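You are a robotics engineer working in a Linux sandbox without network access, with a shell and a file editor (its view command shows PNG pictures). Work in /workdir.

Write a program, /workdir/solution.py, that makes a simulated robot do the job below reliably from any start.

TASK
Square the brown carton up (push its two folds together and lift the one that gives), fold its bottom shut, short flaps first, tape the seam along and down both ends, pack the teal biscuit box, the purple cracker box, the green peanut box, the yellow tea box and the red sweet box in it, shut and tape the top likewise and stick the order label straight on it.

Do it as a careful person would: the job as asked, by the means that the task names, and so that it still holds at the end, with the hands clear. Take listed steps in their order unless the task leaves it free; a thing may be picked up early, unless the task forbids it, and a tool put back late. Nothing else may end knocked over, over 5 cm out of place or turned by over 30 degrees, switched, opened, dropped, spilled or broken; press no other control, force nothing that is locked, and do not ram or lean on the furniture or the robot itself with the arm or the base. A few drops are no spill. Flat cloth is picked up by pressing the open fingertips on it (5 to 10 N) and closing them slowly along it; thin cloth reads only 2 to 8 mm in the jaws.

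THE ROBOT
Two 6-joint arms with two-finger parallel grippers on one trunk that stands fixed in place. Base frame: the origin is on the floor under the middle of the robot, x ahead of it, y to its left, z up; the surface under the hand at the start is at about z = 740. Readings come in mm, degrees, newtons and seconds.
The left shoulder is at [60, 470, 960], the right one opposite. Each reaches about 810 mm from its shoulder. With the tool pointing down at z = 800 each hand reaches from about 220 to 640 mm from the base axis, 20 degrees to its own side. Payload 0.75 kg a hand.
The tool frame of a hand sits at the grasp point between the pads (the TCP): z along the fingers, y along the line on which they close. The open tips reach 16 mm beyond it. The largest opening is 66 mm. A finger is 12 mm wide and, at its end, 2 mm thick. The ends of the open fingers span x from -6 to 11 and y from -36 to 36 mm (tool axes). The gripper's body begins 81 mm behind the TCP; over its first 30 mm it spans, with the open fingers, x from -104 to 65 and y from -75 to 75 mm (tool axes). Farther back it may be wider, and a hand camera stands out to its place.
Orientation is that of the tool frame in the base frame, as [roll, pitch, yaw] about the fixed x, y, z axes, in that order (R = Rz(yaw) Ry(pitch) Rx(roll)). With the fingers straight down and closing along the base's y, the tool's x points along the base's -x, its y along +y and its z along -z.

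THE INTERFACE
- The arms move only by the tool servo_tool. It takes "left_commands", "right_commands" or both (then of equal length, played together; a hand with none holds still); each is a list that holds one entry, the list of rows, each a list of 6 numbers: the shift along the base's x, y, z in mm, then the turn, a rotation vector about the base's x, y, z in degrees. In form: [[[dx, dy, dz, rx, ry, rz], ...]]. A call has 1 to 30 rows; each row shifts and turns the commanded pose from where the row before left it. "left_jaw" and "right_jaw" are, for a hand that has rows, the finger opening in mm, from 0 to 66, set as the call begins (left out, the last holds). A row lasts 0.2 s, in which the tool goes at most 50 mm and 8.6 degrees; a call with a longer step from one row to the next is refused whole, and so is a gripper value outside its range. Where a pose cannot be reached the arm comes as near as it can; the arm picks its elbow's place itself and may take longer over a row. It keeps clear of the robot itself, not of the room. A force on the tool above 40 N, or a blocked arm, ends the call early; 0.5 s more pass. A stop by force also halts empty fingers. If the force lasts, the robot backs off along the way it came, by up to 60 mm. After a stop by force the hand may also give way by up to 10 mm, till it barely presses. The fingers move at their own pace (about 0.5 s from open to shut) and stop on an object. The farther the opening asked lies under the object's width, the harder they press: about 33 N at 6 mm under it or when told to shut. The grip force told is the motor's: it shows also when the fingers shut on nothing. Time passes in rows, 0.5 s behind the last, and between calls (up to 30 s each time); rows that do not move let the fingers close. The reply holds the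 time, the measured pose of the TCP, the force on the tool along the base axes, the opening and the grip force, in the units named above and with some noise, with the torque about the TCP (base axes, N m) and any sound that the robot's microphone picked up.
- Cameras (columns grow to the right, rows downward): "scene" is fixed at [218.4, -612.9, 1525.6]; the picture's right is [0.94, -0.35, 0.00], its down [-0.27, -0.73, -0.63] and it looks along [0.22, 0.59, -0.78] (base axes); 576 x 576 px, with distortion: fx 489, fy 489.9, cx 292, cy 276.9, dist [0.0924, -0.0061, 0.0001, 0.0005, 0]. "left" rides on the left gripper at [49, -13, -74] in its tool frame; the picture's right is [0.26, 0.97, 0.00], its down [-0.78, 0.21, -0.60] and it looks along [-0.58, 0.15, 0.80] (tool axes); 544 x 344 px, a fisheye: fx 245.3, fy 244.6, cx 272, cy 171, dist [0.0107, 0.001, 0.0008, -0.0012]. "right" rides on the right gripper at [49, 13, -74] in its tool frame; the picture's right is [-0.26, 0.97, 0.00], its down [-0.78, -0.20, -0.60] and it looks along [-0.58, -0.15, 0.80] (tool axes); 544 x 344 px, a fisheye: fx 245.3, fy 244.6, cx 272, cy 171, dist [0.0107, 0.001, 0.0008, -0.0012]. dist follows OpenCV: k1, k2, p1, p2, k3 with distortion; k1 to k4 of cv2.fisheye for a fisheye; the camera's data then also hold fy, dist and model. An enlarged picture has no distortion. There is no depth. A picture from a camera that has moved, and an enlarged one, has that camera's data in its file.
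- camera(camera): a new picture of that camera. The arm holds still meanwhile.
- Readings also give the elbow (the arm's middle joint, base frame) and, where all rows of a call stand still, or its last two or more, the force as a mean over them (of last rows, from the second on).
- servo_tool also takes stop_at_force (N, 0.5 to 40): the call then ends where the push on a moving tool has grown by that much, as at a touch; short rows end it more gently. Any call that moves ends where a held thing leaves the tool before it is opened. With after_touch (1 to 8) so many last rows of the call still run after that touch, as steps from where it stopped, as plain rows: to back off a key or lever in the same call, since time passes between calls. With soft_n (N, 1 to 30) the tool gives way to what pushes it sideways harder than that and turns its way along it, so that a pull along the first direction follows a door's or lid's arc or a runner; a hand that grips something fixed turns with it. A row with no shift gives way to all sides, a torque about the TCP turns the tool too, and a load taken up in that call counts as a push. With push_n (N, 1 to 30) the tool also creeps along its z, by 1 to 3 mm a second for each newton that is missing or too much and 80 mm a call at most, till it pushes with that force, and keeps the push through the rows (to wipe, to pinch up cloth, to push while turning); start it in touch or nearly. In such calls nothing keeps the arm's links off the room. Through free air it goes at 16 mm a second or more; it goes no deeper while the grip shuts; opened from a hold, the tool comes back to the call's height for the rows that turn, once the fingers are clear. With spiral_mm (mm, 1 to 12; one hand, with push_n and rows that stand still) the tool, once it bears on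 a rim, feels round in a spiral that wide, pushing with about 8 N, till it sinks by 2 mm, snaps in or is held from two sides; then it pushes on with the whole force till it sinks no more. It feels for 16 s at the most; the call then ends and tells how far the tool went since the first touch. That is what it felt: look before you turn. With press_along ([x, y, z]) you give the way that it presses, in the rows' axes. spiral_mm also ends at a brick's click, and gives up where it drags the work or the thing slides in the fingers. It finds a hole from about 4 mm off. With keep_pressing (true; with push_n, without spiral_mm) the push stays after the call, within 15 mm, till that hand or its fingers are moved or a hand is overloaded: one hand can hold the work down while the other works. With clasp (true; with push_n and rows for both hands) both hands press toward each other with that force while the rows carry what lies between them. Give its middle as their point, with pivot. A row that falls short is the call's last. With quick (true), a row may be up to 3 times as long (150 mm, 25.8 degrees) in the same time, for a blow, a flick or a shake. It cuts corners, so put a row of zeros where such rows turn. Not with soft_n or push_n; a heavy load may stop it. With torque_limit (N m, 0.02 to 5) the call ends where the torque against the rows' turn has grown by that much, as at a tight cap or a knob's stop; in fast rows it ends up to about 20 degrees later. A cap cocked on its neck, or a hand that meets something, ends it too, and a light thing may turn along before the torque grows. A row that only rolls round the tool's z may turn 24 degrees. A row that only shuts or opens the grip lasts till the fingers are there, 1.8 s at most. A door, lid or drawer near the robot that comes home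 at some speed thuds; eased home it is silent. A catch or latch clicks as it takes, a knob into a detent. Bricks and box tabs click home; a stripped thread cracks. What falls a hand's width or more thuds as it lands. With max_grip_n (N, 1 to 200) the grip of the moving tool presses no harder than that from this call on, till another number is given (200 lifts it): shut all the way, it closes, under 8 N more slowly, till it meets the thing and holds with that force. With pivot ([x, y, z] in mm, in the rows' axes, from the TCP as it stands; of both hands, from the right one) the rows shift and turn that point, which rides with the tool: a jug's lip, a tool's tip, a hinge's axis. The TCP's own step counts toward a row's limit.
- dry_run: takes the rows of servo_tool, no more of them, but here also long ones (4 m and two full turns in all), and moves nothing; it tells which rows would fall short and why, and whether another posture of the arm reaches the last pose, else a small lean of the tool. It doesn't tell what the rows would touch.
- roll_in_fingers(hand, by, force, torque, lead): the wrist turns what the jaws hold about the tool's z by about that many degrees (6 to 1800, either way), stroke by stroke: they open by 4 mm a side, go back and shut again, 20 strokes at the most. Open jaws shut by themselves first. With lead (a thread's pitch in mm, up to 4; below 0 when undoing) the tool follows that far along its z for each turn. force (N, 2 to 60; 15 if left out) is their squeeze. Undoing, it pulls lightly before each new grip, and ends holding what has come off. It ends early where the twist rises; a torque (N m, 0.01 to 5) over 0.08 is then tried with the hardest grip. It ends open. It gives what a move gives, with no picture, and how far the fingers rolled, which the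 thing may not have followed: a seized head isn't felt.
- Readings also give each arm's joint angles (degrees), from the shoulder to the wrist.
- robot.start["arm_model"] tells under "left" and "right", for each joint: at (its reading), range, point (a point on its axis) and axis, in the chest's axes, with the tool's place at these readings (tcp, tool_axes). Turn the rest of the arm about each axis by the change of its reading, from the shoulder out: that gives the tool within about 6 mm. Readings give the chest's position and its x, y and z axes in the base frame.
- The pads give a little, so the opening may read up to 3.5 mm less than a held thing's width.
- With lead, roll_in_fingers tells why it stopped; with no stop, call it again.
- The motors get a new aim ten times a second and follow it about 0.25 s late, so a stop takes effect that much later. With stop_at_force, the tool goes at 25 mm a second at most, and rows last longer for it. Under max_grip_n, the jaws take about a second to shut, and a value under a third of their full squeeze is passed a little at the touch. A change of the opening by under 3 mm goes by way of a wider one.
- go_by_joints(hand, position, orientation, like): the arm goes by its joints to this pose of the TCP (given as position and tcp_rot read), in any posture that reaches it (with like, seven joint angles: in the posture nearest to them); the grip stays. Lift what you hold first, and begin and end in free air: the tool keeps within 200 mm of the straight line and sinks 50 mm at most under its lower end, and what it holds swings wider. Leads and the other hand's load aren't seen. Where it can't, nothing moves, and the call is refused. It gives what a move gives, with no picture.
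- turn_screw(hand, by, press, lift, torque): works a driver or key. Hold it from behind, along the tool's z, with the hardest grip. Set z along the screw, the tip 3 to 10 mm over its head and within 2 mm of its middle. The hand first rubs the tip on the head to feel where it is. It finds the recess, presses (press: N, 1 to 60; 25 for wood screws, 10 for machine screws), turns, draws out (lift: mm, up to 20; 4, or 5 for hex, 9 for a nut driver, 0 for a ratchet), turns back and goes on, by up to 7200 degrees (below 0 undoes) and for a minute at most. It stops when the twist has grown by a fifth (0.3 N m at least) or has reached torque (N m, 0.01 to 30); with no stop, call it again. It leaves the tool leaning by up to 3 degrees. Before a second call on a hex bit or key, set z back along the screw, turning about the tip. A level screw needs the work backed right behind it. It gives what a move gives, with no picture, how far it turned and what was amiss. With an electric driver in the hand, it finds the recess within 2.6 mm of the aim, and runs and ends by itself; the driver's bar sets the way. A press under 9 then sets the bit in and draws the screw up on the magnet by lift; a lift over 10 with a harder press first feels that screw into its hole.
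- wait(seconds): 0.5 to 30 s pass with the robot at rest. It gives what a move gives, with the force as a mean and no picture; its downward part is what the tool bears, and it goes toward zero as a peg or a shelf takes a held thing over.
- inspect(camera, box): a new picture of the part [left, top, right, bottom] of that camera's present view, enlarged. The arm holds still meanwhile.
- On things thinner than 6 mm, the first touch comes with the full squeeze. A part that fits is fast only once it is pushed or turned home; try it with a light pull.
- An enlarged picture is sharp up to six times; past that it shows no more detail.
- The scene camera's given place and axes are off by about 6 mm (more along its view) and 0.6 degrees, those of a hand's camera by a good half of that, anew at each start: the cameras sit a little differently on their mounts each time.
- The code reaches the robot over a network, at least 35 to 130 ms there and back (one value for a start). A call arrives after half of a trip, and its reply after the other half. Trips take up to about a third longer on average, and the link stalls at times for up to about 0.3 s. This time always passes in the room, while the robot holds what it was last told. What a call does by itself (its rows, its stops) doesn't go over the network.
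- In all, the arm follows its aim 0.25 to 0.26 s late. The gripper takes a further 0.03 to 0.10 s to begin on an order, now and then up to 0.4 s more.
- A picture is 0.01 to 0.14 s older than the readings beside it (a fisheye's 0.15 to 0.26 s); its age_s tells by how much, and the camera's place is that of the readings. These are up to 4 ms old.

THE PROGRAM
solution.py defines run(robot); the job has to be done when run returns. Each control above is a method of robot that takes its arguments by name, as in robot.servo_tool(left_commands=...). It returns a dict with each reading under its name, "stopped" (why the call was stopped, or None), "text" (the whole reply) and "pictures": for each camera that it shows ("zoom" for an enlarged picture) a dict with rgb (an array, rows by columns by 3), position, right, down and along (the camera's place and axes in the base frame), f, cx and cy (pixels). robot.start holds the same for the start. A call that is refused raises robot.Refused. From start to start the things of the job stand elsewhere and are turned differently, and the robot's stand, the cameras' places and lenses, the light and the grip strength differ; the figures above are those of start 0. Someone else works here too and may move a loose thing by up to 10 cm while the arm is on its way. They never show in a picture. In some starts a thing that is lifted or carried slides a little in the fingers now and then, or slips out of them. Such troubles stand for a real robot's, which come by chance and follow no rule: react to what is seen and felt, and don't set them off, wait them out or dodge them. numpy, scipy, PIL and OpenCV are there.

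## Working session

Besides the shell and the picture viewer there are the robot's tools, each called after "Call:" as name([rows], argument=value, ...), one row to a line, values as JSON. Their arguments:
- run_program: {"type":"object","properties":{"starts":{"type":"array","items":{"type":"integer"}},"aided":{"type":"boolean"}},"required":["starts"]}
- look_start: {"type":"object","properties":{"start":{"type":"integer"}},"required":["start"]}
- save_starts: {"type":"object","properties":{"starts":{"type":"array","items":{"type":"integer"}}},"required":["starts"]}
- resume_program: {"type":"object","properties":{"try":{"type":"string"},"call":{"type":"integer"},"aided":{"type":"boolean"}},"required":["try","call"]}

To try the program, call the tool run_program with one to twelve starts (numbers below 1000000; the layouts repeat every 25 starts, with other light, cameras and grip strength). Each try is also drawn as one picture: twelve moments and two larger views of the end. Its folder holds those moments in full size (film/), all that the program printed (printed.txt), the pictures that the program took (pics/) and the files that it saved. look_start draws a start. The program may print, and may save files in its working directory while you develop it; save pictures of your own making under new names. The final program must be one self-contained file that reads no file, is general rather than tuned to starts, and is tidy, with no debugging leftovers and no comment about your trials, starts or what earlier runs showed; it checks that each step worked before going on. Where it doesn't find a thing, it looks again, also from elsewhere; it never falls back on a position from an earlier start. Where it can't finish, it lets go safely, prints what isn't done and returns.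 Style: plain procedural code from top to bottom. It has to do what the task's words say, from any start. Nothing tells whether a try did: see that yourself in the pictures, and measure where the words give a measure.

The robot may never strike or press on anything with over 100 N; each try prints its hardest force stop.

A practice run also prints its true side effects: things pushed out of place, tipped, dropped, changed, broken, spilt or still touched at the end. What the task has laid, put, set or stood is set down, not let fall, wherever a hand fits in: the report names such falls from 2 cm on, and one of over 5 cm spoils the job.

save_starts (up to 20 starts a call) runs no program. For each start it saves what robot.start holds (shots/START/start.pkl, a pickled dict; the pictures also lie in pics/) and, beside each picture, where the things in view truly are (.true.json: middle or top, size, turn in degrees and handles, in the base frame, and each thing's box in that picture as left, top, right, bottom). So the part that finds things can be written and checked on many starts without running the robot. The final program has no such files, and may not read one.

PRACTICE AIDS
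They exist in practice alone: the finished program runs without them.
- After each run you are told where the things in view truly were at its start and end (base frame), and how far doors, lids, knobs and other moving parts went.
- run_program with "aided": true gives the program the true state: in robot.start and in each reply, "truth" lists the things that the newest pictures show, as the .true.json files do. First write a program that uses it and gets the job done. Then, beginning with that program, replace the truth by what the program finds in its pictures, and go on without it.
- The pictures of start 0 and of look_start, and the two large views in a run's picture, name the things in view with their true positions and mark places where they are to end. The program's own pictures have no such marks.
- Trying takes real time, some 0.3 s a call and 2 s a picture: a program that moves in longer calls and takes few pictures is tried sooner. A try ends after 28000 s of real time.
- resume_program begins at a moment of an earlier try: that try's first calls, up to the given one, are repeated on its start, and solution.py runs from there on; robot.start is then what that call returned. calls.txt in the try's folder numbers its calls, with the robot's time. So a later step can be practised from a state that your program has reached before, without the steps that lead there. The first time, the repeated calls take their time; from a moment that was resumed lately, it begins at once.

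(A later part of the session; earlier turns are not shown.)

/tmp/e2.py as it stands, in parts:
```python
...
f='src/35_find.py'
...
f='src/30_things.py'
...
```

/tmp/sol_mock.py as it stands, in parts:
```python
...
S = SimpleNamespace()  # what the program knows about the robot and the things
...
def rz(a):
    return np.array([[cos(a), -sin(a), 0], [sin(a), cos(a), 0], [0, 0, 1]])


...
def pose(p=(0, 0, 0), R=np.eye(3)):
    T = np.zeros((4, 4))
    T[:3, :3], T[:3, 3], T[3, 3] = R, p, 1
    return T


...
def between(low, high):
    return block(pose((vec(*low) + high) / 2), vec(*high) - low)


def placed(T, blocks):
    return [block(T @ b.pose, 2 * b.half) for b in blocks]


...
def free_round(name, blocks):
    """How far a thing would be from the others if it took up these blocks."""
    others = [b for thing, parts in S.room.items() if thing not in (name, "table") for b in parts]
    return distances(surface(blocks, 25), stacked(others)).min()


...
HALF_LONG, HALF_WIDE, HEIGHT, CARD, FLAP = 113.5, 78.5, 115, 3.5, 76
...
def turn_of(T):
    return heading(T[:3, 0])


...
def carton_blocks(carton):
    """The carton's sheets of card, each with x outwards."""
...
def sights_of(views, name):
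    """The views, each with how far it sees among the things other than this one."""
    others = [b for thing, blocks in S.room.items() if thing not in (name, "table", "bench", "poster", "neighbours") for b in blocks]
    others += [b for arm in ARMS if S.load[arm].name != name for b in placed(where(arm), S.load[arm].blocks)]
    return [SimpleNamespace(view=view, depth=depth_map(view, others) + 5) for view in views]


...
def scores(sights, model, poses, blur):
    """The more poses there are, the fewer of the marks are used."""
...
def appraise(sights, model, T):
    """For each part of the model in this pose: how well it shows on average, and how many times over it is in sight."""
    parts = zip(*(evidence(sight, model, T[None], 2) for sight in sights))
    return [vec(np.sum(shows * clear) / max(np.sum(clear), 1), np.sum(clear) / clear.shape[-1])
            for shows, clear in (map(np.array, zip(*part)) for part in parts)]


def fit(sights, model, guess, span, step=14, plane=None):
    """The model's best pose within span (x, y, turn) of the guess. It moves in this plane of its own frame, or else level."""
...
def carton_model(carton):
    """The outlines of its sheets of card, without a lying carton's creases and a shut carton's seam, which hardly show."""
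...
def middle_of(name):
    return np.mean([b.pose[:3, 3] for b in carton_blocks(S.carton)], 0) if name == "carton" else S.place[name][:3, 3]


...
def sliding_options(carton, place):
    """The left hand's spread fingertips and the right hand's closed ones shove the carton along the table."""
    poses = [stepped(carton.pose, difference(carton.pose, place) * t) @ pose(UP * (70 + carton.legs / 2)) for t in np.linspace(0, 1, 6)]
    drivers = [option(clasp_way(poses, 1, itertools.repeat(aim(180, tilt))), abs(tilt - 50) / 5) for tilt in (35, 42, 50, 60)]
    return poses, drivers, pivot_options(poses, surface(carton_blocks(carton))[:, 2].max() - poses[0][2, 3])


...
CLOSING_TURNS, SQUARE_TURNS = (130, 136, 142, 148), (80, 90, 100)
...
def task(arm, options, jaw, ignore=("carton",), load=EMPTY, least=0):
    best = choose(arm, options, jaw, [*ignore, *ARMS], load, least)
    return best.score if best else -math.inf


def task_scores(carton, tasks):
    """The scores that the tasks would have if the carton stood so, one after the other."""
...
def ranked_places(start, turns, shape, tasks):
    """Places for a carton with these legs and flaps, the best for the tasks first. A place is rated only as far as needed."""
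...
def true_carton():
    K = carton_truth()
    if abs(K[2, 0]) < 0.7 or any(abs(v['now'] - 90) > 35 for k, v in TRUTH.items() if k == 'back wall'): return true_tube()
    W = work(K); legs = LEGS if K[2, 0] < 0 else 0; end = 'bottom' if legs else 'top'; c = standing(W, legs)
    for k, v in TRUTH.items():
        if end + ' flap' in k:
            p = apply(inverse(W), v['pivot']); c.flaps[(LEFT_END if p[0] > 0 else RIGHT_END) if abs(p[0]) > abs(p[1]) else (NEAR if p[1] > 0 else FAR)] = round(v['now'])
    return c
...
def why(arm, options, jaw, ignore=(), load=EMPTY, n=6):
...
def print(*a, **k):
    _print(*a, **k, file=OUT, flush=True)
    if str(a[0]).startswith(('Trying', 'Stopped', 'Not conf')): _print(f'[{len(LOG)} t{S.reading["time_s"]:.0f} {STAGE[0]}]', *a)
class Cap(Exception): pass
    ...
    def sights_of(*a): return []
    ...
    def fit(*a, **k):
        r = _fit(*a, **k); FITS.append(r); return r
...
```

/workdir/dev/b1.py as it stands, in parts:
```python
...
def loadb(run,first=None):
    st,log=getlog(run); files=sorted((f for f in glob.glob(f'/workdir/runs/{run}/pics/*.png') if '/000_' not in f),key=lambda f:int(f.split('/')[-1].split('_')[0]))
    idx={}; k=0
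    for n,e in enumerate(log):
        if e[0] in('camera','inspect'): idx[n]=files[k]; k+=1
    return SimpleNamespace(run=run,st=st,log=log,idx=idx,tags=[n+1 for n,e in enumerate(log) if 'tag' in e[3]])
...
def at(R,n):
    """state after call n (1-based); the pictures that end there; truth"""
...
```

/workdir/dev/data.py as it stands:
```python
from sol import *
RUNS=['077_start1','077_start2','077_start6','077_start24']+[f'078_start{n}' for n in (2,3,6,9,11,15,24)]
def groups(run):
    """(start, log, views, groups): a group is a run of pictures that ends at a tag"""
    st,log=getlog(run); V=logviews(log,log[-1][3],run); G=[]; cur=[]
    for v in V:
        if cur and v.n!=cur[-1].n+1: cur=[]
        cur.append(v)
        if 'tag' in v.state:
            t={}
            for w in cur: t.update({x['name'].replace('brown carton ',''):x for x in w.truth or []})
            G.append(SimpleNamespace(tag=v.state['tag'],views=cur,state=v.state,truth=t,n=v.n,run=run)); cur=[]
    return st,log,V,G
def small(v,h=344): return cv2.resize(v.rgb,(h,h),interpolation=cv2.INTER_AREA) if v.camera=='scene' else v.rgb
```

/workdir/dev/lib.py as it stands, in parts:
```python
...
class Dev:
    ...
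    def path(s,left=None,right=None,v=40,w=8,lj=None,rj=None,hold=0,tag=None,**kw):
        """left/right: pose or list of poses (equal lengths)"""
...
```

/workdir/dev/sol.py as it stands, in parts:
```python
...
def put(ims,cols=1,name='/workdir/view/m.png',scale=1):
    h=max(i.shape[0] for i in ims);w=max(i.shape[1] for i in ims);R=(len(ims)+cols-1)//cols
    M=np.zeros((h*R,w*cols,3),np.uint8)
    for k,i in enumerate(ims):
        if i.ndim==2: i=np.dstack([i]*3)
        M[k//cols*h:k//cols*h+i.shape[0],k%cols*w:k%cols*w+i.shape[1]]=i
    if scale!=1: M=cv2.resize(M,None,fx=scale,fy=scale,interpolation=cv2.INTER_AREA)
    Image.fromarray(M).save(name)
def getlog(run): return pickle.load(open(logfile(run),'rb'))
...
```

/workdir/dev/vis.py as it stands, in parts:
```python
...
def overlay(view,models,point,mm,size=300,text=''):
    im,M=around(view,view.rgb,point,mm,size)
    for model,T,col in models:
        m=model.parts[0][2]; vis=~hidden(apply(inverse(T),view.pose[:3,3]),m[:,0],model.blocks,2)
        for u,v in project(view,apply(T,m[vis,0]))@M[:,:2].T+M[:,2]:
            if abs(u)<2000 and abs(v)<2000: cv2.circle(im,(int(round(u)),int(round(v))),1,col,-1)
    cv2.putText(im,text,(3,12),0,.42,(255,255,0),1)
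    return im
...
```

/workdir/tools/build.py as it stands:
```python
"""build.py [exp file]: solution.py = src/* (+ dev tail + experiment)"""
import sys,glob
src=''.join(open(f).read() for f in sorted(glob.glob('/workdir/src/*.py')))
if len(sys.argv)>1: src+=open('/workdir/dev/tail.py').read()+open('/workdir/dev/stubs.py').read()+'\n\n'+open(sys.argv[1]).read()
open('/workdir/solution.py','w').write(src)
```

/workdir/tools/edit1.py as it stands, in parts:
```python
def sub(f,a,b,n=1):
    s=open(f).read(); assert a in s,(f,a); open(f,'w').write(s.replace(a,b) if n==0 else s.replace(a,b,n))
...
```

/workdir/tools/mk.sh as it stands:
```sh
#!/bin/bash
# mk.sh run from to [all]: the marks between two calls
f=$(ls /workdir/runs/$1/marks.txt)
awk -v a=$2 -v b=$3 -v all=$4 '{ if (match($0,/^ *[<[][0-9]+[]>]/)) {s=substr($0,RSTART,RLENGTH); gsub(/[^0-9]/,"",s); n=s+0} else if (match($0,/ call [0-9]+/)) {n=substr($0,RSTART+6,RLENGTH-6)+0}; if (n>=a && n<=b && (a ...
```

```bash
cd /workdir && cat src/30_things.py; cat dev/vis.py dev/ctest.py
```

```text
# ---------------------------------------------------------------- the things
# A standing carton's frame lies on the table under its middle: u (x) along it to the left, v (y) towards the robot.

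HALF_LONG, HALF_WIDE, HEIGHT, CARD, FLAP = 113.5, 78.5, 115, 3.5, 76
LEGS = 74  # how much higher it stands while it is bottom up, on its open top flaps
RIGHT_END, LEFT_END, NEAR, FAR = range(4)
SPRUNG_BACK = 52  # the angle at which a long flap rests once it has been folded
SIDES = ((180, 111.75, 109, 144), (0, 111.75, 109, 144), (90, 76.75, 113, 214), (-90, 76.75, 113, 214))  # way out, reach, hinge height, width
BOXES = {"teal": vec(115, 50, 36), "green": vec(90, 45, 34), "yellow": vec(80, 52, 42),
         "purple": vec(110, 48, 40), "red": vec(70, 40, 26)}  # in the best order for packing
LABEL, LABEL_HEIGHT = vec(114, 76), 815
ROLL, ROLLER, ROLLER_RADIUS, GUN_HEIGHT = vec(35.5, 8.5, 0), vec(141.5, -50.5, 0), 12, 769
GUN = [block(pose(ROLL - UP * 2, rz(a)), (106, 42, 54)) for a in (0, 45, 90, 135)] + [
    between((-154, -28, -15), (-33, -7, 15)), between((129, -62, -29), (153, -24, 29)), between((60, -55, -29), (135, -20, 25))]
FEEDER = [between((-36, -58, -75), (88, 58, 0)), between((-57, -38, -2), (0, 38, 0))]  # in the label's frame, which overhangs at -x


def on_table(x, y, turn, height=0):
    return pose((x, y, TABLE + height), rz(turn))


def turn_of(T):
    return heading(T[:3, 0])


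def lying(T, angle):
    """A lying carton's frame is on the table under its lowest wall, with x towards its top end and y towards the left fold.

    Its angle is that of the short walls: 2 when flat, 90 when square.
    """
    return SimpleNamespace(pose=T, angle=angle, legs=None)


def standing(T, legs, flaps=(0, 0, 0, 0)):
    return SimpleNamespace(pose=T, legs=legs, flaps=list(flaps))


def changed(thing, **fields):
    return SimpleNamespace(**{**vars(thing), **fields})


def with_flaps(carton, angles):
    return changed(carton, flaps=[angles.get(side, angle) for side, angle in enumerate(carton.flaps)])


def is_shut(carton):
    return carton.legs is not None and min(carton.flaps) > 80


def flap_frame(carton, side, angle):
    """On the middle of a flap's hinge: x out of its outer face, z towards its free edge."""
    way_out, reach, height, _ = SIDES[side]
    return carton.pose @ pose(UP * (carton.legs + height), rz(way_out)) @ pose((reach, 0, 0), ry(-angle))


def tube_blocks(tube):
    rise = vec(0, -cos(tube.angle), sin(tube.angle)) * 150
    corners, blocks = [vec(0, 110, CARD), vec(0, -110, CARD), vec(0, -110, CARD) + rise, vec(0, 110, CARD) + rise], []
    for a, b in zip(corners, corners[1:] + corners[:1]):
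        wall = tube.pose @ pose((a + b) / 2, frame((1, 0, 0), a - b))
        for along, length, slit in ((0, HEIGHT - 8, 0), (-92.5, 78, 6), (92.5, 78, 6)):
            blocks.append(block(wall @ pose((CARD / 2, 0, along)), (CARD, norm(b - a) - slit, length)))
    return blocks


def carton_blocks(carton):
    """The carton's sheets of card, each with x outwards."""
    if carton.legs is None:
        return tube_blocks(carton)
    blocks = [block(carton.pose @ pose(UP * (carton.legs + CARD), ry(90)), (2 * CARD, 2 * HALF_WIDE, 2 * HALF_LONG))]
    for side, angle in enumerate(carton.flaps):
        height, width = carton.legs + SIDES[side][2], SIDES[side][3]
        blocks.append(block(flap_frame(carton, side, 0) @ pose(-UP * height / 2), (CARD, width + 13, height)))
        blocks.append(block(flap_frame(carton, side, angle) @ pose(UP * FLAP / 2), (CARD, width, FLAP)))
    return blocks


def note_carton(carton):
    S.carton, S.place["carton"], S.room["carton"] = carton, carton.pose, carton_blocks(carton)


def note_place(name, T):
    S.place[name] = T
    S.room[name] = [block(T, S.sizes[name])] if name in BOXES else placed(T, GUN if name == "gun" else FEEDER)


def note_neighbours():
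    """The things of another job stand to the right of the gun: a low tray in front, taller parts behind it."""
    y = S.place["gun"][1, 3]
    S.room["neighbours"] = [between((200, -1200, 700), (900, y - 90, 792)), between((480, -1200, 700), (900, y - 108, 862))]
from data import *
LAY=pickle.load(open('/workdir/dev/layouts.pkl','rb'))
def draw(view,model,T,col=(0,255,0),im=None,crop=None,size=340,ignore=None):
    im=view.rgb.copy() if im is None else im
    for kind,w,m in model.parts:
        P=apply(T,m[:,0]); vis=~hidden(apply(inverse(T),view.pose[:3,3]),m[:,0],model.blocks,2)
        for (u,v) in project(view,P[vis]):
            if kind=='edges' and 0<=u<im.shape[1]-1 and 0<=v<im.shape[0]-1: im[int(round(v)),int(round(u))]=col; im[int(round(v))+1 if v<im.shape[0]-2 else int(v),int(round(u))]=col
    return im
def around(view,im,point,mm,size=300):
    c=project(view,point); h=max(12,mm/2*view.focal[0]/norm(point-view.pose[:3,3]))
    M=np.array([[size/2/h,0,size/2-c[0]*size/2/h],[0,size/2/h,size/2-c[1]*size/2/h]])
    return cv2.warpAffine(im,M,(size,size),flags=cv2.INTER_CUBIC),M
def overlay(view,models,point,mm,size=300,text=''):
    im,M=around(view,view.rgb,point,mm,size)
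    for model,T,col in models:
        m=model.parts[0][2]; vis=~hidden(apply(inverse(T),view.pose[:3,3]),m[:,0],model.blocks,2)
        for u,v in project(view,apply(T,m[vis,0]))@M[:,:2].T+M[:,2]:
            if abs(u)<2000 and abs(v)<2000: cv2.circle(im,(int(round(u)),int(round(v))),1,col,-1)
    cv2.putText(im,text,(3,12),0,.42,(255,255,0),1)
    return im
def load(run):
    st,log,V,G=groups(run); n=int(run.split('start')[1])%25; d=LAY[n]
    balance_colours(V[:16],d['L'][1,3]+145); gains=S.gains
    cal=pickle.load(open(f'/tmp/cal_{run}.pkl','rb')) if glob.glob(f'/tmp/cal_{run}.pkl') else [log[-1][3][k] for k in('offset','mount','scene_error')]
    for v in V: v.pose=true_camera(v,*cal)
    return SimpleNamespace(cal=cal,st=st,log=log,V=V,G=G,n=n,d=d,gains=gains,run=run)
def enter(R,g):
    vars(S).update({k:(dict(v) if isinstance(v,dict) else v) for k,v in g.state.items()}); S.gains=R.gains
    if 'boxes' in g.state: old_state(g.state)
    S.offset,S.mount,S.scene_error=R.cal; TRUTH.clear(); TRUTH.update(g.truth)

OFF={1:(-1,-7),2:(5,-4),3:(3,-2),6:(-2,4),9:(6,-1),11:(6,-3),15:(-9,3),24:(10,2)}
def err(R,T,F,period=360):
    e=difference(T,F); return f"{e[0]-OFF[R.n][0]:3.0f},{e[1]-OFF[R.n][1]:3.0f},{wrap(e[5],period):4.1f}"

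def old_state(st):
    S.place={**st['boxes'],'gun':st['gun'],'label':st['label']}; S.rivals=[]; S.mislaid=set(); S.room['label']=S.room.pop('feeder')
    note_carton(st['carton'] if 'carton' in st else lying(st['tube'].pose,st['tube'].angle))
    S.load={a:SimpleNamespace(**{'name':None if not l.blocks else 'gun' if l.weight>4 else 'x',**vars(l)}) for a,l in st['load'].items()}
import sys; sys.path.insert(0,'/workdir/dev')
from b1 import *
import collections
D=pickle.load(open(f'/workdir/dev/{sys.argv[1]}.pkl','rb'))[int(sys.argv[2])::int(sys.argv[3])]
rng=np.random.default_rng(0); C=collections.Counter()
def nominal(c):
    if c.legs is None: return changed(c,angle=2 if c.angle<8 else 90 if c.angle>80 else c.angle)
    f=[0 if a<20 else 90 if a>72 else (45 if k<2 else SPRUNG_BACK) for k,a in enumerate(c.flaps)]
    return changed(c,flaps=f)
def alts(c):
    if c.legs is None: return [changed(c,angle=a) for a in (2,45,90) if abs(a-c.angle)>30]
    f=c.flaps
    if min(f[2:])>80: return [with_flaps(c,{NEAR:SPRUNG_BACK,FAR:SPRUNG_BACK})]
    if f[NEAR]>0 and f[FAR]>0: return [changed(c,flaps=[90]*4)]
    if f[NEAR]>0: return [with_flaps(c,{NEAR:0})]
    if f[LEFT_END]>0: return [with_flaps(c,{LEFT_END:a}) for a in (0,45,90) if a!=f[LEFT_END]]
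    if f[RIGHT_END]>0: return [with_flaps(c,{RIGHT_END:a}) for a in (0,45,90) if a!=f[RIGHT_END]]
    return [with_flaps(c,{RIGHT_END:90})]+([changed(c,legs=LEGS,flaps=[90]*4)] if c.legs==0 else [])
def same(a,b): return a.legs==b.legs and (abs(a.angle-b.angle)<16 if a.legs is None else a.flaps==b.flaps)
def off(a,b): return norm((a.pose-b.pose)[:2,3])
for d in D:
    setS(d['state']); c=nominal(d['true']); 
    V=[v for v in d['views'] if distances(v.pose[None,:3,3],stacked(carton_blocks(c))).min()>70]
    if not V: continue
    si=sights_of(V,'carton'); tag=f"{d['run'][-3:]}:{d['n']} {''.join(v.camera[0] for v in V)} {c.legs} {c.angle if c.legs is None else c.flaps}"
    A=alts(c)
    S.carton=changed(c,pose=shifted(c.pose,(*rng.normal(0,4,2),0))); f=likeliest_carton(si,S.carton.pose,NEARBY,A); C['n']+=1
    seen=f.score>10 and f.parts[0][0]>0.26 and f.parts[1][0]>0.7
    if not seen: C['unseen']+=1; print('unseen',tag,round(f.score),np.round(f.parts[0],2),np.round(f.parts[1],2))
    elif not same(f.carton,c): C['falsestate']+=1; print('FALSE STATE',tag,vars(changed(f.carton,pose=None)))
    elif off(f.carton,c)>14: C['falseplace']+=1; print('FALSE PLACE',tag,round(off(f.carton,c)))
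    a=rng.uniform(0,360); r=rng.uniform(35,100); S.carton=changed(c,pose=shifted(c.pose,(r*cos(a),r*sin(a),0)))
    f=likeliest_carton(si,S.carton.pose,NEARBY,[])
    if seen and off(f.carton,c)>14: C['missedmove']+=1; print('missed move',tag,round(r),round(off(f.carton,c)),round(f.score),np.round(f.parts[0],2))
    S.carton=A[0]; f=likeliest_carton(si,S.carton.pose,NEARBY,[c]+A[1:])
    if seen and not same(f.carton,c): C['missedstate']+=1; pass
print(C)
```

```bash
cd /workdir && cat > dev/t1.py <<'E'
import sys; sys.path.insert(0,'/workdir/dev')
from b1 import *
from vis import overlay
import sol
R=loadb('083_start172')
ims=[]
for n in (572,578,583):
    V=at(R,n); c=S.carton; tc=true_carton(); print(n,[v.camera for v in V],c.pose[:3,3],turn_of(c.pose),c.flaps,c.legs,tc.pose[:3,3],turn_of(tc.pose),[ (round(r.pose[0,3]),r.flaps) for r in S.rivals])
    si=sights_of(V,'carton'); m=carton_model(c)
    for T in (c.pose,tc.pose):
        print('  ',scores(si,m,T[None],1),appraise(si,m,T)); f=fit(si,m,T,(10,10,2),5); print('   fit',f.score,f.pose[:2,3],turn_of(f.pose))
    for v in V: ims.append(overlay(v,[(m,c.pose,(0,255,0)),(m,tc.pose,(255,0,0))],middle_of('carton'),500,400,f'{n} {v.camera}'))
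put(ims)
E
grep -n "def put" -A8 dev/sol.py; timeout 200 python3 dev/t1.py
```

```text
7:def put(ims,cols=1,name='/workdir/view/m.png',scale=1):
8-    h=max(i.shape[0] for i in ims);w=max(i.shape[1] for i in ims);R=(len(ims)+cols-1)//cols
9-    M=np.zeros((h*R,w*cols,3),np.uint8)
10-    for k,i in enumerate(ims):
11-        if i.ndim==2: i=np.dstack([i]*3)
12-        M[k//cols*h:k//cols*h+i.shape[0],k%cols*w:k%cols*w+i.shape[1]]=i
13-    if scale!=1: M=cv2.resize(M,None,fx=scale,fy=scale,interpolation=cv2.INTER_AREA)
14-    Image.fromarray(M).save(name)
15-def getlog(run): return pickle.load(open(logfile(run),'rb'))
572 ['scene', 'right'] [ 364.9 -101.1  740. ] 139.66820936911742 [90, 90, 90, 90] 0 [ 374.2 -108.6  740. ] 140.77835240550434 [(370, [90, 90, 52, 52])]
   [82.6] [array([0.4, 0.9]), array([1. , 0.5])]
   fit 69.64941444033931 [355.9 -91.1] 139.01358305755235
   [114.9] [array([0.5, 0.9]), array([1. , 0.5])]
   fit 130.85587873773383 [ 373.  -109.9] 139.22945969497272
578 ['scene'] [355.9 -91.1 740. ] 139.01358305755235 [90, 90, 90, 90] 0 [ 374.2 -108.6  740. ] 140.77835240550434 []
   [52.7] [array([0.4, 0.6]), array([1. , 0.4])]
   fit -26.40881289240881 [358.9 -92.5] 138.04269241352608
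   [52.3] [array([0.4, 0.6]), array([1. , 0.4])]
   fit 80.40486540767624 [ 371.7 -108. ] 138.97131090988412/workdir/dev/tail.py:61: RuntimeWarning: Mean of empty slice.
  R = Rotation.align_vectors(b - b.mean(0), a - a.mean(0))[0].as_matrix()
numpy/_core/_methods.py:144: RuntimeWarning: invalid value encountered in scalar divide
  ret = ret.dtype.type(ret / rcount)
Traceback (most recent call last):
  File "/workdir/dev/t1.py", line 8, in <module>
    V=at(R,n); c=S.carton; tc=true_carton(); print(n,[v.camera for v in V],c.pose[:3,3],turn_of(c.pose),c.flaps,c.legs,tc.pose[:3,3],turn_of(tc.pose),[ (round(r.pose[0,3]),r.flaps) for r in S.rivals])
                              ~~~~~~~~~~~^^
  File "/workdir/dev/stubs.py", line 11, in true_carton
    K = carton_truth()
  File "/workdir/dev/tail.py", line 61, in carton_truth
    R = Rotation.align_vectors(b - b.mean(0), a - a.mean(0))[0].as_matrix()
        ~~~~~~~~~~~~~~~~~~~~~~^^^^^^^^^^^^^^^^^^^^^^^^^^^^^^
  File "scipy/spatial/transform/_rotation.pyx", line 3510, in scipy.spatial.transform._rotation.Rotation.align_vectors
ValueError: Expected input `a` to have shape (3,) or (N, 3), got (0,)
```

```bash
cd /workdir && cat > dev/t2.py <<'E'
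import sys; sys.path.insert(0,'/workdir/dev')
from b1 import *
for run in sorted(glob.glob('/workdir/runs/083_*')):
    st,log=getlog(run.split('/')[-1]); out={}
    for n,e in enumerate(log):
        for k,T in e[3].get('place',{}).items():
            err=np.abs(T[:3,:3]@T[:3,:3].T-np.eye(3)).max()
            for lim in (1e-3,2e-2):
                if err>lim and (k,lim) not in out: out[k,lim]=n+1
    print(run[-3:],len(log),out)
E
timeout 500 python3 dev/t2.py; grep -n "plane" src/*.py | cut -c1-200
```

```text
155 742 {('carton', 0.001): 670, ('carton', 0.02): 679}
161 805 {('carton', 0.001): 401, ('carton', 0.02): 426}
163 717 {}
164 868 {('carton', 0.001): 619, ('carton', 0.02): 639}
165 771 {('carton', 0.001): 582, ('carton', 0.02): 599}
166 915 {('carton', 0.001): 722, ('carton', 0.02): 796}
167 890 {('carton', 0.001): 744, ('carton', 0.02): 753}
168 828 {('carton', 0.001): 608, ('carton', 0.02): 619}
170 776 {('carton', 0.001): 566, ('carton', 0.02): 585}
171 355 {('carton', 0.001): 188, ('carton', 0.02): 220}
172 690 {('carton', 0.001): 472, ('carton', 0.02): 494}
174 217 {}
src/20_calib.py:87:def plane_features(view, plane, extent, step=1.2):
src/20_calib.py:88:    """Keypoints of the picture as it would look from straight above the plane."""
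src/20_calib.py:90:    points = apply(plane, np.dstack([x, y, 0 * x]))
src/20_calib.py:93:    usable = sample(view.free, pixels, cv2.INTER_NEAREST) * (unit(view.pose[:3, 3] - points) @ plane[:3, 2] > 0.3)
src/20_calib.py:99:    points = apply(plane, np.column_stack([extent[0] + at[:, 0], extent[3] - at[:, 1], 0 * at[:, 0]]))
src/20_calib.py:116:            planes = unit(np.cross(A[:3, 3] - B[:3, 3], a.rays @ A[:3, :3].T))
src/20_calib.py:117:            alike[np.abs(planes @ B[:3, :3] @ b.rays.T) > 0.015] = 0
src/20_calib.py:176:    features = [[plane_features(view, *plane) for view in views] for plane in TEXTURED_PLANES]
src/20_calib.py:178:        found = [matched_points(views, of_plane, strict) for of_plane in features]
src/33_match.py:138:def fit(sights, model, guess, span, step=14, plane=None):
src/33_match.py:139:    """The model's best pose within span (x, y, turn) of the guess. It moves in this plane of its own frame, or else level."""
src/33_match.py:140:    plane = pose(R=guess[:3, :3].T) if plane is None else plane
src/33_match.py:145:        return guess @ plane @ T @ inverse(plane)
```

```bash
cd /workdir && python3 - <<'E'
exec(open('/workdir/tools/edit1.py').read())
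sub('src/33_match.py',"plane = pose(R=guess[:3, :3].T) if plane is None else plane","plane = pose(R=rz(-turn_of(guess))) if plane is None else plane")
E
cat tools/edit1.py; grep -n "fit(" src/*.py | cut -c1-220; tools/mk.sh 083_start174 60 135 | cut -c1-200 | head -60
```

```text
def sub(f,a,b,n=1):
    s=open(f).read(); assert a in s,(f,a); open(f,'w').write(s.replace(a,b) if n==0 else s.replace(a,b,n))
def cut(f,a,b,new):
    """replaces from a up to (not including) b; b None = end"""
    s=open(f).read(); i=s.index(a); j=len(s) if b is None else s.index(b,i+1); open(f,'w').write(s[:i]+new+s[j:])
src/33_match.py:138:def fit(sights, model, guess, span, step=14, plane=None):
src/35_find.py:54:        found = fit(sights, box_model(name, size), on_table(*guess[:2, 3], turn_of(guess), size[2] / 2), (*span, 90))
src/35_find.py:80:        found = fit(sights, model, fit(sights, model, carton.pose, (*span, 30)).pose if span else carton.pose, (10, 10, 2), 5)
src/35_find.py:113:    found = fit(sights, gun_model() if name == "gun" else label_model(), guess, (*span, 40))
src/70_tape.py:80:    found = fit(sights, gun_model(), guess, (14, 14, 21), 7, pose(S.held[:3, 3], rx(90)))
src/85_label.py:90:        found = fit(sights_of(views, "carton"), label_model(False), label_place(S.carton), (28, 28, 20), 7)
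  <84> carton s ok [20, 49, 50, -8, 4, 8, 12, 14, 21, 32, 36, 49, 51] 0.55/0.4 0.98/0.3 [319. -50.] h3 angle 90 moved -15,-6,-10 err 8,4,-0.1 TRUE h3 angle 92 2.5s
== peer [] call 85 t 174 cpu 45
  <89> carton sr ok [4, 77, 80, -32, -19, -24, -20, -13, -9, -8, 5, 78, 80] 0.54/0.7 0.97/0.4 [318. -50.] h3 angle 90 moved -15,-6,-9 err 7,4,0.1 TRUE h3 angle 92 3.4s
== best_place [] call 89 t 187 cpu 49
   -> [395. -90.] 148
== stand_up [] call 89 t 187 cpu 52
  <93> carton sr ok [77, 76, 77] 0.55/0.7 0.87/0.5 [318. -50.] h3 angle 90 moved -1,-1,-0 err 7,4,-0.1 TRUE h3 angle 92 0.9s
  <104> carton s ok [-63, 76, 85, 16, 28, 16, 22] 0.45/0.6 0.96/0.4 [459. -15.] h144 legs 74 [0, 0, 0, 0] moved 64,75,-4 err 11,-4,0.9 TRUE h143 legs 74 [0, 0, -1, 0] 1.4s
== peer [] call 105 t 225 cpu 55
  <109> carton sr ok [-72, 86, 97, -13, -1, -18, -15] 0.39/1.0 0.96/0.8 [458. -10.] h144 legs 74 [0, 0, 0, 0] moved 63,80,-4 err 9,1,1.3 TRUE h143 legs 74 [0, 0, -1, 0] 1.8s
  <110> carton s ok [87, 86, 87] 0.45/0.6 0.96/0.4 [459. -15.] h144 legs 74 [0, 0, 0, 0] moved 1,-5,-1 err 10,-4,0.8 TRUE h143 legs 74 [0, 0, -1, 0] 0.7s
== best_place [] call 110 t 238 cpu 58
Trying again: there is no good place for the carton.
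== recover [] call 110 t 238 cpu 77
  <113> carton s ok [87, 85, 87] 0.45/0.6 0.96/0.4 [460. -15.] h144 legs 74 [0, 0, 0, 0] moved 1,0,0 err 11,-4,1.1 TRUE h143 legs 74 [0, 0, -1, 0] 0.5s
  <114> green s ok [96, 67, 24] 0.72/0.7 0.74/0.6 0.01/0.6 [525. 176.] h12 moved -1,2,0 err 7,0,-0.1 0.5s
  <117> purple sl ok [240, 212, 104] 0.63/1.5 0.82/1.3 0.02/1.3 [364. 260.] h-9 moved 1,-2,0 err 8,0,-0.1 0.7s
  <118> red s ok [85, 66, 8] 0.73/0.8 0.93/0.6 0.01/0.6 [577.  48.] h30 moved 2,1,-5 err 9,-0,-1.3 0.4s
  <121> teal sl ok [210, 162, 13] 0.60/1.5 0.74/1.3 0.01/1.3 [350. 155.] h6 moved 1,2,-1 err 10,0,-0.4 0.6s
  <122> yellow s ok [129, 90, 68] 0.77/0.8 0.93/0.6 0.07/0.6 [482. 264.] h-91 moved -1,0,-1 err 8,1,-1.0 0.4s
  <123> carton s ok [87, 86, 87] 0.45/0.6 0.96/0.4 [460. -15.] h144 legs 74 [0, 0, 0, 0] moved 0,0,0 err 11,-4,1.1 TRUE h143 legs 74 [0, 0, -1, 0] 0.6s
== best_place [] call 123 t 266 cpu 81
Trying again: there is no good place for the carton.
== recover [] call 123 t 266 cpu 99
  <126> carton s ok [86, 84, 86] 0.45/0.6 0.96/0.4 [460. -15.] h144 legs 74 [0, 0, 0, 0] moved 0,0,0 err 11,-4,1.1 TRUE h143 legs 74 [0, 0, -1, 0] 0.6s
  <127> green s ok [97, 68, 26] 0.73/0.7 0.75/0.6 0.01/0.6 [525. 176.] h12 moved 0,0,0 err 7,0,-0.1 0.4s
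  <130> purple sl ok [239, 209, 103] 0.63/1.5 0.82/1.3 0.02/1.3 [364. 260.] h-9 moved 0,0,0 err 8,0,-0.1 0.6s
  <131> red s ok [85, 67, 9] 0.72/0.8 0.93/0.6 0.02/0.6 [577.  48.] h30 moved 0,0,0 err 9,-0,-1.3 0.4s
  <134> teal sl ok [213, 163, 10] 0.60/1.5 0.73/1.3 0.01/1.3 [349. 155.] h6 moved -1,0,0 err 9,0,-0.4 0.5s
  <135> yellow s ok [128, 89, 68] 0.76/0.8 0.92/0.6 0.07/0.6 [482. 265.] h-91 moved 0,1,0 err 8,2,-1.0 0.4s
```

```bash
cd /workdir && cat src/88_places.py src/60_flaps.py src/75_flip.py
```

```text
# ---------------------------------------------------------------- where the carton should stand

CLOSING_TURNS, SQUARE_TURNS = (130, 136, 142, 148), (80, 90, 100)
SURE = 12  # a task with this score can still be done if the carton ends up a little off


def task(arm, options, jaw, ignore=("carton",), load=EMPTY, least=0):
    best = choose(arm, options, jaw, [*ignore, *ARMS], load, least)
    return best.score if best else -math.inf


def task_scores(carton, tasks):
    """The scores that the tasks would have if the carton stood so, one after the other."""
    scores, blocks = tasks(carton), carton_blocks(carton)
    while True:
        noted, S.room["carton"] = S.room["carton"], blocks
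        score, S.room["carton"] = next(scores, None), noted
        if score is None:
            return
        yield score


def rating(carton, tasks):
    """The score of the hardest of the tasks."""
    worst = math.inf
    for score in task_scores(carton, tasks):
        if (worst := min(worst, score)) == -math.inf:
            break
    return worst


def taping_tasks(carton):
    yield task("right", taping_options(carton), 22, ("carton", "gun"), SEATED_GUN)
    yield task("left", steadying_options(carton), 0)
    yield task("left", holding_options(carton), 62)
    yield task("right", gun_options(S.place["gun"]), 50, ("gun", "table"))


def closing_tasks(carton):
    """Folding the flaps turns the carton a little and draws it towards the robot."""
    yield from taping_tasks(carton)
    for side in (NEAR, FAR):
        yield task("right", long_flap_options(carton, side), 36)
    for side in (LEFT_END, RIGHT_END):
        yield task("right", short_flap_options(carton, side), 66)
    for turn in (-4, 4):
        drawn = standing(carton.pose @ pose((0, 15, 0), rz(turn)), carton.legs)
        yield max(min(taping_tasks(drawn)), 5)
        yield max(task("left", sliding_options(drawn, drawn.pose)[1], 60, least=3) + 6, 4)


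def ready_for(packers):
    return [name for name in BOXES if name in S.room and packer_for(name, S.place[name], packers, 10)]


def packing_tasks(carton):
    """Better the more boxes can be packed from where they lie, and if the carton can be closed on the spot."""
    packers = packers_of(carton)
    yield 10 * len(ready_for(packers)) + 10 * len(packers) + 0.6 * max(0, rating(carton, closing_tasks)) if packers else -math.inf


def labelling_tasks(carton):
    yield task("left", dabbing_options(carton), 44)
    yield max(min(task("right", laying_options(carton, peeling.roll), 0), task("right", [peeling], 24, ("label",)))
              for peeling in peeling_options(S.place["label"]))


def ranked_places(start, turns, shape, tasks):
    """Places for a carton with these legs and flaps, the best for the tasks first. A place is rated only as far as needed."""
    queue = []
    for k, (x, y, turn) in enumerate(itertools.product((375, 395, 415, 435), range(-270, 131, 20), turns)):
        carton = standing(on_table(x, y, turn), *shape)
        room = free_round("carton", carton_blocks(carton))
        if room > 15 and y < S.leftmost - 60:
            penalty = norm((carton.pose - start)[:3, 3]) / 70 + abs(x - 410) / 12 - min(room, 45) / 4
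            heapq.heappush(queue, (-math.inf, k, penalty, carton.pose, task_scores(carton, tasks)))
    while queue:
        cost, k, penalty, place, scores = heapq.heappop(queue)
        if (score := next(scores, None)) is None:
            yield place
        elif score > -math.inf:
            heapq.heappush(queue, (max(cost, penalty - score), k, penalty, place, scores))


def best_place(start, turns, shape, tasks, can_bring, preferred=lambda place: True, insist=False):
    """The best place that the carton can be brought to: a preferred one, if that is among the better of the clearly different ones."""
    tried = []
    for place in ranked_places(start, turns, shape, tasks):
        if all(moved(place, other, 32) for other in tried) and can_bring(place):
            if preferred(place):
                return place
            tried.append(place)
            if len(tried) == (40 if insist else 12):
                break
    if insist or not tried:
        raise Stuck("there is no good place for the carton")
    return tried[0]


def can_clasp(poses, drivers, pivots, low=60, wide=HALF_WIDE):
    """Whether the hands can take the carton through these poses, in which it reaches this low and this wide."""
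    swept = [b for C in poses[1:] for b in placed(C, [between((-HALF_LONG, -wide, -low), (HALF_LONG, wide, 0))])]
    return free_round("carton", swept) > 0 and task("left", drivers, 60) > 0 and task("right", pivots, 0, least=3) > -8


def standing_place(tube):
    return best_place(tube.pose, CLOSING_TURNS, (LEGS,), closing_tasks, lambda place: task("right", standing_options(tube, place), 50) > 0)


def can_turn_over(carton, place):
    poses, drivers, pivots = turning_options(carton, place)
    return can_clasp(poses[:-2], drivers, pivots, 125, 105)


def can_slide(carton, place):
    return norm(difference(carton.pose, place)) > 15 and can_clasp(*sliding_options(carton, place))


@contextlib.contextmanager
def open_carton_at(place):
    """For a while the room is taken to be as it would be with the open carton there."""
    noted, S.room = S.room, {**S.room, "carton": carton_blocks(standing(place, 0))}
    try:
        yield
    finally:
        S.room = noted


def all_within_reach(place):
    """Whether the hands get at all the boxes, one after the other, if the open carton stands there."""
    with open_carton_at(place):
        while name := next((name for name in BOXES if name in S.room and (can_grip(name) or pulling(name, ROOMY))), None):
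            del S.room[name]
        return not BOXES.keys() & S.room.keys()


def packing_goes_on(place):
    with open_carton_at(place):
        return next_move(packers_of(standing(place, 0), SURE))


def reaching_tasks(carton):
    packers = packers_of(carton, SURE)
    yield 15 + 5 * len(packers) + 10 * len(ready_for(packers)) if packers else -math.inf


def turning_tasks(carton):
    yield 20 if can_turn_over(carton, carton.pose) else -math.inf


def packing_place(carton):
    return best_place(carton.pose, CLOSING_TURNS + SQUARE_TURNS, (0,), packing_tasks, functools.partial(can_turn_over, carton),
                      all_within_reach)


def shove_for(tasks, turns, *wishes):
    carton = S.carton
    slide_carton(best_place(carton.pose, turns, (carton.legs, carton.flaps), tasks, functools.partial(can_slide, carton), *wishes))


def make_room_for(tasks, turns):
    """Shoves the carton to a better place, unless the tasks can be done where it stands."""
    if rating(S.carton, tasks) < 4:
        shove_for(tasks, turns)


# ---------------------------------------------------------------- folding the flaps
# A finger presses a flap's edge straight down while it follows the edge's arc, so the light carton does not slide.

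def edge_of(carton, side, angle, along, reach=FLAP):
    return apply(flap_frame(carton, side, angle), (CARD / 2, along, reach))


def short_flap_way(carton, side, tilt, across):
    """One of the open fingers leans over the flap's edge and pushes it shut; then the two go down astride its hinge."""
    sign, way = (1 if side == LEFT_END else -1), []
    for angle in (0, 6, 12, 22, 35, 50, 65, 80, 95):
        R = carton.pose[:3, :3] @ ry(-sign * np.interp(angle, (50, 95), (30, 0))) @ aim(-90, tilt)
        back = 18 if angle <= 50 else 0
        face = vec(2.5, -sign * (35 + 0.42 * back), 16 - back)
        way.append(tip(edge_of(carton, side, angle, sign * across, FLAP if back else 57), R, face))
    for u, below in ((90, 12), (92, 35), (101, 35)):
        way.append(carton.pose @ tip(vec(sign * u, across, carton.legs + SIDES[side][2] - below), aim(-90, tilt)))
    return [shifted(way[0], UP * 45), shifted(way[0], UP * 10), *way]


def short_flap_options(carton, side):
    return [option(short_flap_way(carton, side, tilt, across), abs(tilt - 24) / 4) for tilt, across in ((18, -20), (24, -30), (30, -40))]


def fold_short_flap(side):
    """The card springs back, so the flap is squeezed far past shut and held there for a while."""
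    *way, astride, low, squeeze = close_in("right", "carton", short_flap_options(S.carton, side), 66, "a short flap").way
    S.rivals = [with_flaps(S.carton, {side: angle}) for angle in (0, 45, 90)]
    run_way("right", way[1], speed=15)
    settle("right")
    run_way("right", [pressing(T, -UP * force) for T, force in zip(way[2:], (3, 7, 7, 7, 7, 6, 5, 4, 4))]
            + [pressing(astride, -UP * 5)], speed=8, turn=4)
    mark("astride")
    run_way("right", pressing(low, -UP * 5), 50, speed=8)
    mark("low")
    run_regardless("right", squeeze, 22, speed=4, hold=3, max_grip_n=15)
    mark("squeezed")
    call("wait", seconds=10)
    run_way("right", [low, astride], 50, speed=8, max_grip_n=200)
    run_way("right", [shifted(astride, UP * 50), shifted(astride, UP * 130)], 66, speed=20)
    note_carton(S.rivals.pop())
    mark("left")


def long_flap_way(carton, side, steepest, skew):
    """The undersides of the spread fingers lie across the flap's edge."""
    way = []
    for angle in (0, 5, 10, 20, 30, 40, 50, 60, 70, *((80, 86) if side == NEAR else (76,))):
        tilt = min(steepest, 134 - angle) if side == NEAR else 60
        edge = edge_of(carton, side, angle, 10 if side == NEAR else -10) - carton.pose[:3, 1] * CARD / 2 * (1 if side == NEAR else -1)
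        way.append(tip(edge, carton.pose[:3, :3] @ aim(-90, tilt) @ rotation(unit((1, 0, 0.27)) * skew), vec(13.4, 0, -4)))
    return [shifted(way[0], UP * 40), shifted(way[0], UP * 10), *way]


def long_flap_options(carton, side):
    return [option(long_flap_way(carton, side, tilt, skew), (84 - tilt) / 4 + abs(skew) / 5)
            for tilt in ((84, 73, 62) if side == NEAR else (84,)) for skew in (0, -12, 12, -22, 22)]


def fold_long_flap(side):
    way = close_in("right", "carton", long_flap_options(S.carton, side), 36, "a long flap").way
    S.rivals = [S.carton, with_flaps(S.carton, {side: SPRUNG_BACK})]
    run_way("right", way[1], speed=15)
    settle("right")
    run_way("right", [pressing(way[2], -UP * 3)] + [pressing(T, -UP * 8.5) for T in way[3:]], speed=8, turn=4)
    mark("long")
    if side == NEAR:
        call("wait", seconds=4)
        run_way("right", shifted(way[-2], UP * 110 + S.carton.pose[:3, 1] * 20))
    note_carton(with_flaps(S.carton, {NEAR: SPRUNG_BACK} if side == NEAR else {NEAR: 73, FAR: 80}))


def on_top(carton, u, v, above, towards, tilt):
    return carton.pose @ tip(vec(u, v, carton.legs + HEIGHT + above), aim(towards, tilt))


def holding_options(carton):
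    """The left hand's spread fingertips on both long flaps, at the left end."""
    return [option([on_top(carton, 84, 0, above, 180, tilt) for above in (70, 32, 4, 0)], abs(tilt - 48) / 3) for tilt in (40, 48, 56)]


def hold_flaps():
    way = close_in("left", "carton", holding_options(S.carton), 62, "the long flaps").way
    run_way("left", way[1])
    settle("left")
    run_way("left", [way[2], pressing(way[3], -UP * 18)], speed=10)
    run_way("right", [goal("right"), shifted(goal("right"), UP * 40 - S.carton.pose[:3, 0] * 20)], speed=15)
    note_carton(changed(S.carton, flaps=[90] * 4))
    mark("held")


# ---------------------------------------------------------------- turning the carton over

CLASP_HEIGHT, CLASP_LIFT, CLASP_FORCE = 112, 165, 8


def turning_over(start, end, sense):
    """The poses of the carton's frame, raised to the height at which it is clasped: up, round and down."""
    stages = [(0, CLASP_HEIGHT), *((t, CLASP_LIFT) for t in np.linspace(0, 1, 13)), (1, CLASP_LIFT - 15),
              (1, LEGS + HEIGHT - CLASP_HEIGHT)]
    poses = [stepped(start, difference(start, end) * t) @ pose(UP * height, rx(sense * 180 * t)) for t, height in stages]
    for C in poses[1:-2]:
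        C[0, 3] += max(0, 350 - apply(C, (HALF_LONG, 0, 0))[0])
    return poses


def clasp_way(poses, side, turns):
    """A hand's way on the carton's left (1) or right (-1) end, from clear of the wall to clear of it again."""
    way = [C @ tip(vec(side * HALF_LONG, 0, 0), R) for C, R in zip(poses, turns)]
    return [shifted(way[0], poses[0][:3, 0] * 18 * side + UP * 8), *way, shifted(way[-1], poses[-1][:3, 0] * 15 * side + UP * 10)]


def driver_options(start, end):
    """The left hand turns the carton with its spread fingertips, on which it rocks to keep off the table."""
    options = []
    for sense, roll, first, last in itertools.product((1, -1), (0, 180), (15, 30, 42), (20, 32, 45)):
        pitches = [first] + [0] * 13 + [-0.7 * last, -last]
        way = clasp_way(turning_over(start, end, sense), 1, [aim(180, 90 - pitch, roll) for pitch in pitches])
        options.append(option(way, (first + last) / 20))
    return options


def pivot_options(poses, wall=math.inf):
    """The carton turns on the right hand's closed fingertips. The hand keeps off a wall that rises this far above them."""
    options = []
    for oblique, tilt, roll in itertools.product((-55, -45, -35, -20), (36, 50, 60, 70), (-60, 0, 60, 120, 180)):
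        R = aim(oblique, tilt, roll)
        body = apply(tip(vec(0, 0, 0), R), surface(hand_blocks("right")))
        if R[0, 2] > 0.42 and body[body[:, 2] < wall + 15, 0].max(initial=-math.inf) < -18:
            options.append(option(clasp_way(poses, -1, itertools.repeat(R)), 25 * (1 - R[0, 2])))
    return options


def clasp(poses, drivers, pivots, outcomes):
    """Both hands press on the carton's ends while they take it through the poses. The last outcome is the one intended."""
    left_way = approach("left", drivers, 60, "the carton's left end", ["carton"], least=0).way
    right_way = approach("right", pivots, 0, "the carton's right end", ["carton"], least=0).way
    look_again("carton", 36)
    left, right = ([pressing(T, sign * CLASP_FORCE * C[:3, 0]) for T, C in zip(way[1:], poses)]
                   for way, sign in ((left_way, -1), (right_way, 1)))
    settle(*ARMS)
    S.rivals = outcomes
    S.mislaid.add("carton")
    both([left_way[1], left[0]], [right_way[1], right[0]], speed=6, hold=2)
    mark("clasped")
    both(left[1:], right[1:], speed=11, turn=5, hold=2)
    mark("moved")
    both(left_way[-2:], right_way[-2:], speed=8)
    note_carton(S.rivals.pop())
    park(*ARMS)
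    find("carton")


def turning_options(carton, place):
    poses = turning_over(carton.pose, place, 0)
    return poses, driver_options(carton.pose, place), pivot_options(poses)


def turn_over(place):
    clasp(*turning_options(S.carton, place), [S.carton, standing(place, 0)])


def sliding_options(carton, place):
    """The left hand's spread fingertips and the right hand's closed ones shove the carton along the table."""
    poses = [stepped(carton.pose, difference(carton.pose, place) * t) @ pose(UP * (70 + carton.legs / 2)) for t in np.linspace(0, 1, 6)]
    drivers = [option(clasp_way(poses, 1, itertools.repeat(aim(180, tilt))), abs(tilt - 50) / 5) for tilt in (35, 42, 50, 60)]
    return poses, drivers, pivot_options(poses, surface(carton_blocks(carton))[:, 2].max() - poses[0][2, 3])


def slide_carton(place):
    park(*ARMS)
    step = difference(S.carton.pose, place)
    clasp(*sliding_options(S.carton, place), [changed(S.carton, pose=stepped(S.carton.pose, step * t)) for t in (0.5, 1)])
```

```bash
cd /workdir && python3 tools/build.py exp/full.py >/dev/null; cat > dev/t3.py <<'E'
import sys; sys.path.insert(0,'/workdir/dev')
from b1 import *
from top import *
R=loadb('083_start174')
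V=at(R,110); S.reading=R.log[109][2]; c=S.carton
print(c.pose[:3,3],turn_of(c.pose),list(task_scores(c,closing_tasks)), free_round('carton',carton_blocks(c)))
for k,place in zip(range(6),ranked_places(c.pose,CLOSING_TURNS,(c.legs,c.flaps),closing_tasks)):
    poses,drivers,pivots=sliding_options(c,place)
    swept = [b for C in poses[1:] for b in placed(C, [between((-HALF_LONG, -HALF_WIDE, -60), (HALF_LONG, HALF_WIDE, 0))])]
    print(place[:2,3],turn_of(place),free_round('carton',swept),task('left',drivers,60),task('right',pivots,0,least=3),len(pivots))
    if k==0:
        why('left',drivers,60,['carton']); why('right',pivots,0,['carton'])
put([V[0].rgb])
E
timeout 300 python3 dev/t3.py; sed -n 1,60p dev/top.py | head -30; tools/mk.sh 083_start174 88 105 all | cut -c1-200
```

```text
from sol import *
COL={'teal':(0,180,180),'green':(0,140,0),'yellow':(210,190,0),'purple':(160,40,140),'red':(220,0,0),'gun':(255,100,0),'label':(0,0,0),'carton':(140,90,40),'neighbours':(150,150,150)}
def top(text='',extra=()):
    im=np.full((330,560,3),255,np.uint8); px=lambda P:np.int32(np.column_stack([(520-P[:,1])/2,(780-P[:,0])/2]))
    for a in ARMS:
        for r in (540,640): cv2.circle(im,tuple(int(v) for v in px(SHOULDER[a][None])[0]),r//2,(200,200,255),1)
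    cv2.line(im,(0,270),(560,270),(0,0,0)); cv2.line(im,(260,265),(260,275),(0,0,0))
    for k,bs in [*S.room.items(),*extra]:
        if k in COL:
            for b in bs: cv2.polylines(im,[cv2.convexHull(px(apply(b.pose,np.array(list(itertools.product((-1,1),repeat=3)))*b.half)))],True,COL[k],2 if k in BOXES else 1)
    cv2.putText(im,text,(3,320),0,.5,(0,0,0),1); return im
  <89> carton sr ok [4, 77, 80, -32, -19, -24, -20, -13, -9, -8, 5, 78, 80] 0.54/0.7 0.97/0.4 [318. -50.] h3 angle 90 moved -15,-6,-9 err 7,4,0.1 TRUE h3 angle 92 3.4s
== best_place [] call 89 t 187 cpu 49
   -> [395. -90.] 148
== stand_up [] call 89 t 187 cpu 52
  <93> carton sr ok [77, 76, 77] 0.55/0.7 0.87/0.5 [318. -50.] h3 angle 90 moved -1,-1,-0 err 7,4,-0.1 TRUE h3 angle 92 0.9s
[96] pinched |R [-94 -12 159] e[-1  6 10] r3 F[-1 -2 13] w8
[98] swung |R [ 90 -54 280] e[1 0 1] r0 F[-6 -5 -1] w2
[99] down |R [ 94 -52 268] e[4 2 7] r2 F[ 6  6 15] w3
[101] upright |R [136  11 224] e[ 0 -2 -1] r1 F[5 6 2] w54
  <104> carton s ok [-63, 76, 85, 16, 28, 16, 22] 0.45/0.6 0.96/0.4 [459. -15.] h144 legs 74 [0, 0, 0, 0] moved 64,75,-4 err 11,-4,0.9 TRUE h143 legs 74 [0, 0, -1, 0] 1.4s
== peer [] call 105 t 225 cpu 55Traceback (most recent call last):
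  File "/workdir/dev/t3.py", line 6, in <module>
    print(c.pose[:3,3],turn_of(c.pose),list(task_scores(c,closing_tasks)), free_round('carton',carton_blocks(c)))
                                       ~~~~^^^^^^^^^^^^^^^^^^^^^^^^^^^^^^
  File "/workdir/src/88_places.py", line 19, in task_scores
    score, S.room["carton"] = next(scores, None), noted
                              ~~~~^^^^^^^^^^^^^^
  File "/workdir/src/88_places.py", line 43, in closing_tasks
    yield from taping_tasks(carton)
  File "/workdir/src/88_places.py", line 35, in taping_tasks
    yield task("right", taping_options(carton), 22, ("carton", "gun"), SEATED_GUN)
          ~~~~^^^^^^^^^^^^^^^^^^^^^^^^^^^^^^^^^^^^^^^^^^^^^^^^^^^^^^^^^^^^^^^^^^^^
  File "/workdir/src/88_places.py", line 10, in task
    best = choose(arm, options, jaw, [*ignore, *ARMS], load, least)
  File "/workdir/src/15_room.py", line 114, in choose
    stack, paths, best = obstacles(arm, ignore), [], None
                         ~~~~~~~~~^^^^^^^^^^^^^
  File "/workdir/src/15_room.py", line 65, in obstacles
    room = {**S.room, other: arm_blocks(other, S.q[other], opening(other), S.load[other])}
                                                           ~~~~~~~^^^^^^^
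  File "/workdir/src/10_robot.py", line 36, in opening
    return S.reading[arm + "_gripper_width"]
           ~~~~~~~~~^^^^^^^^^^^^^^^^^^^^^^^^
KeyError: 'left_gripper_width'
```

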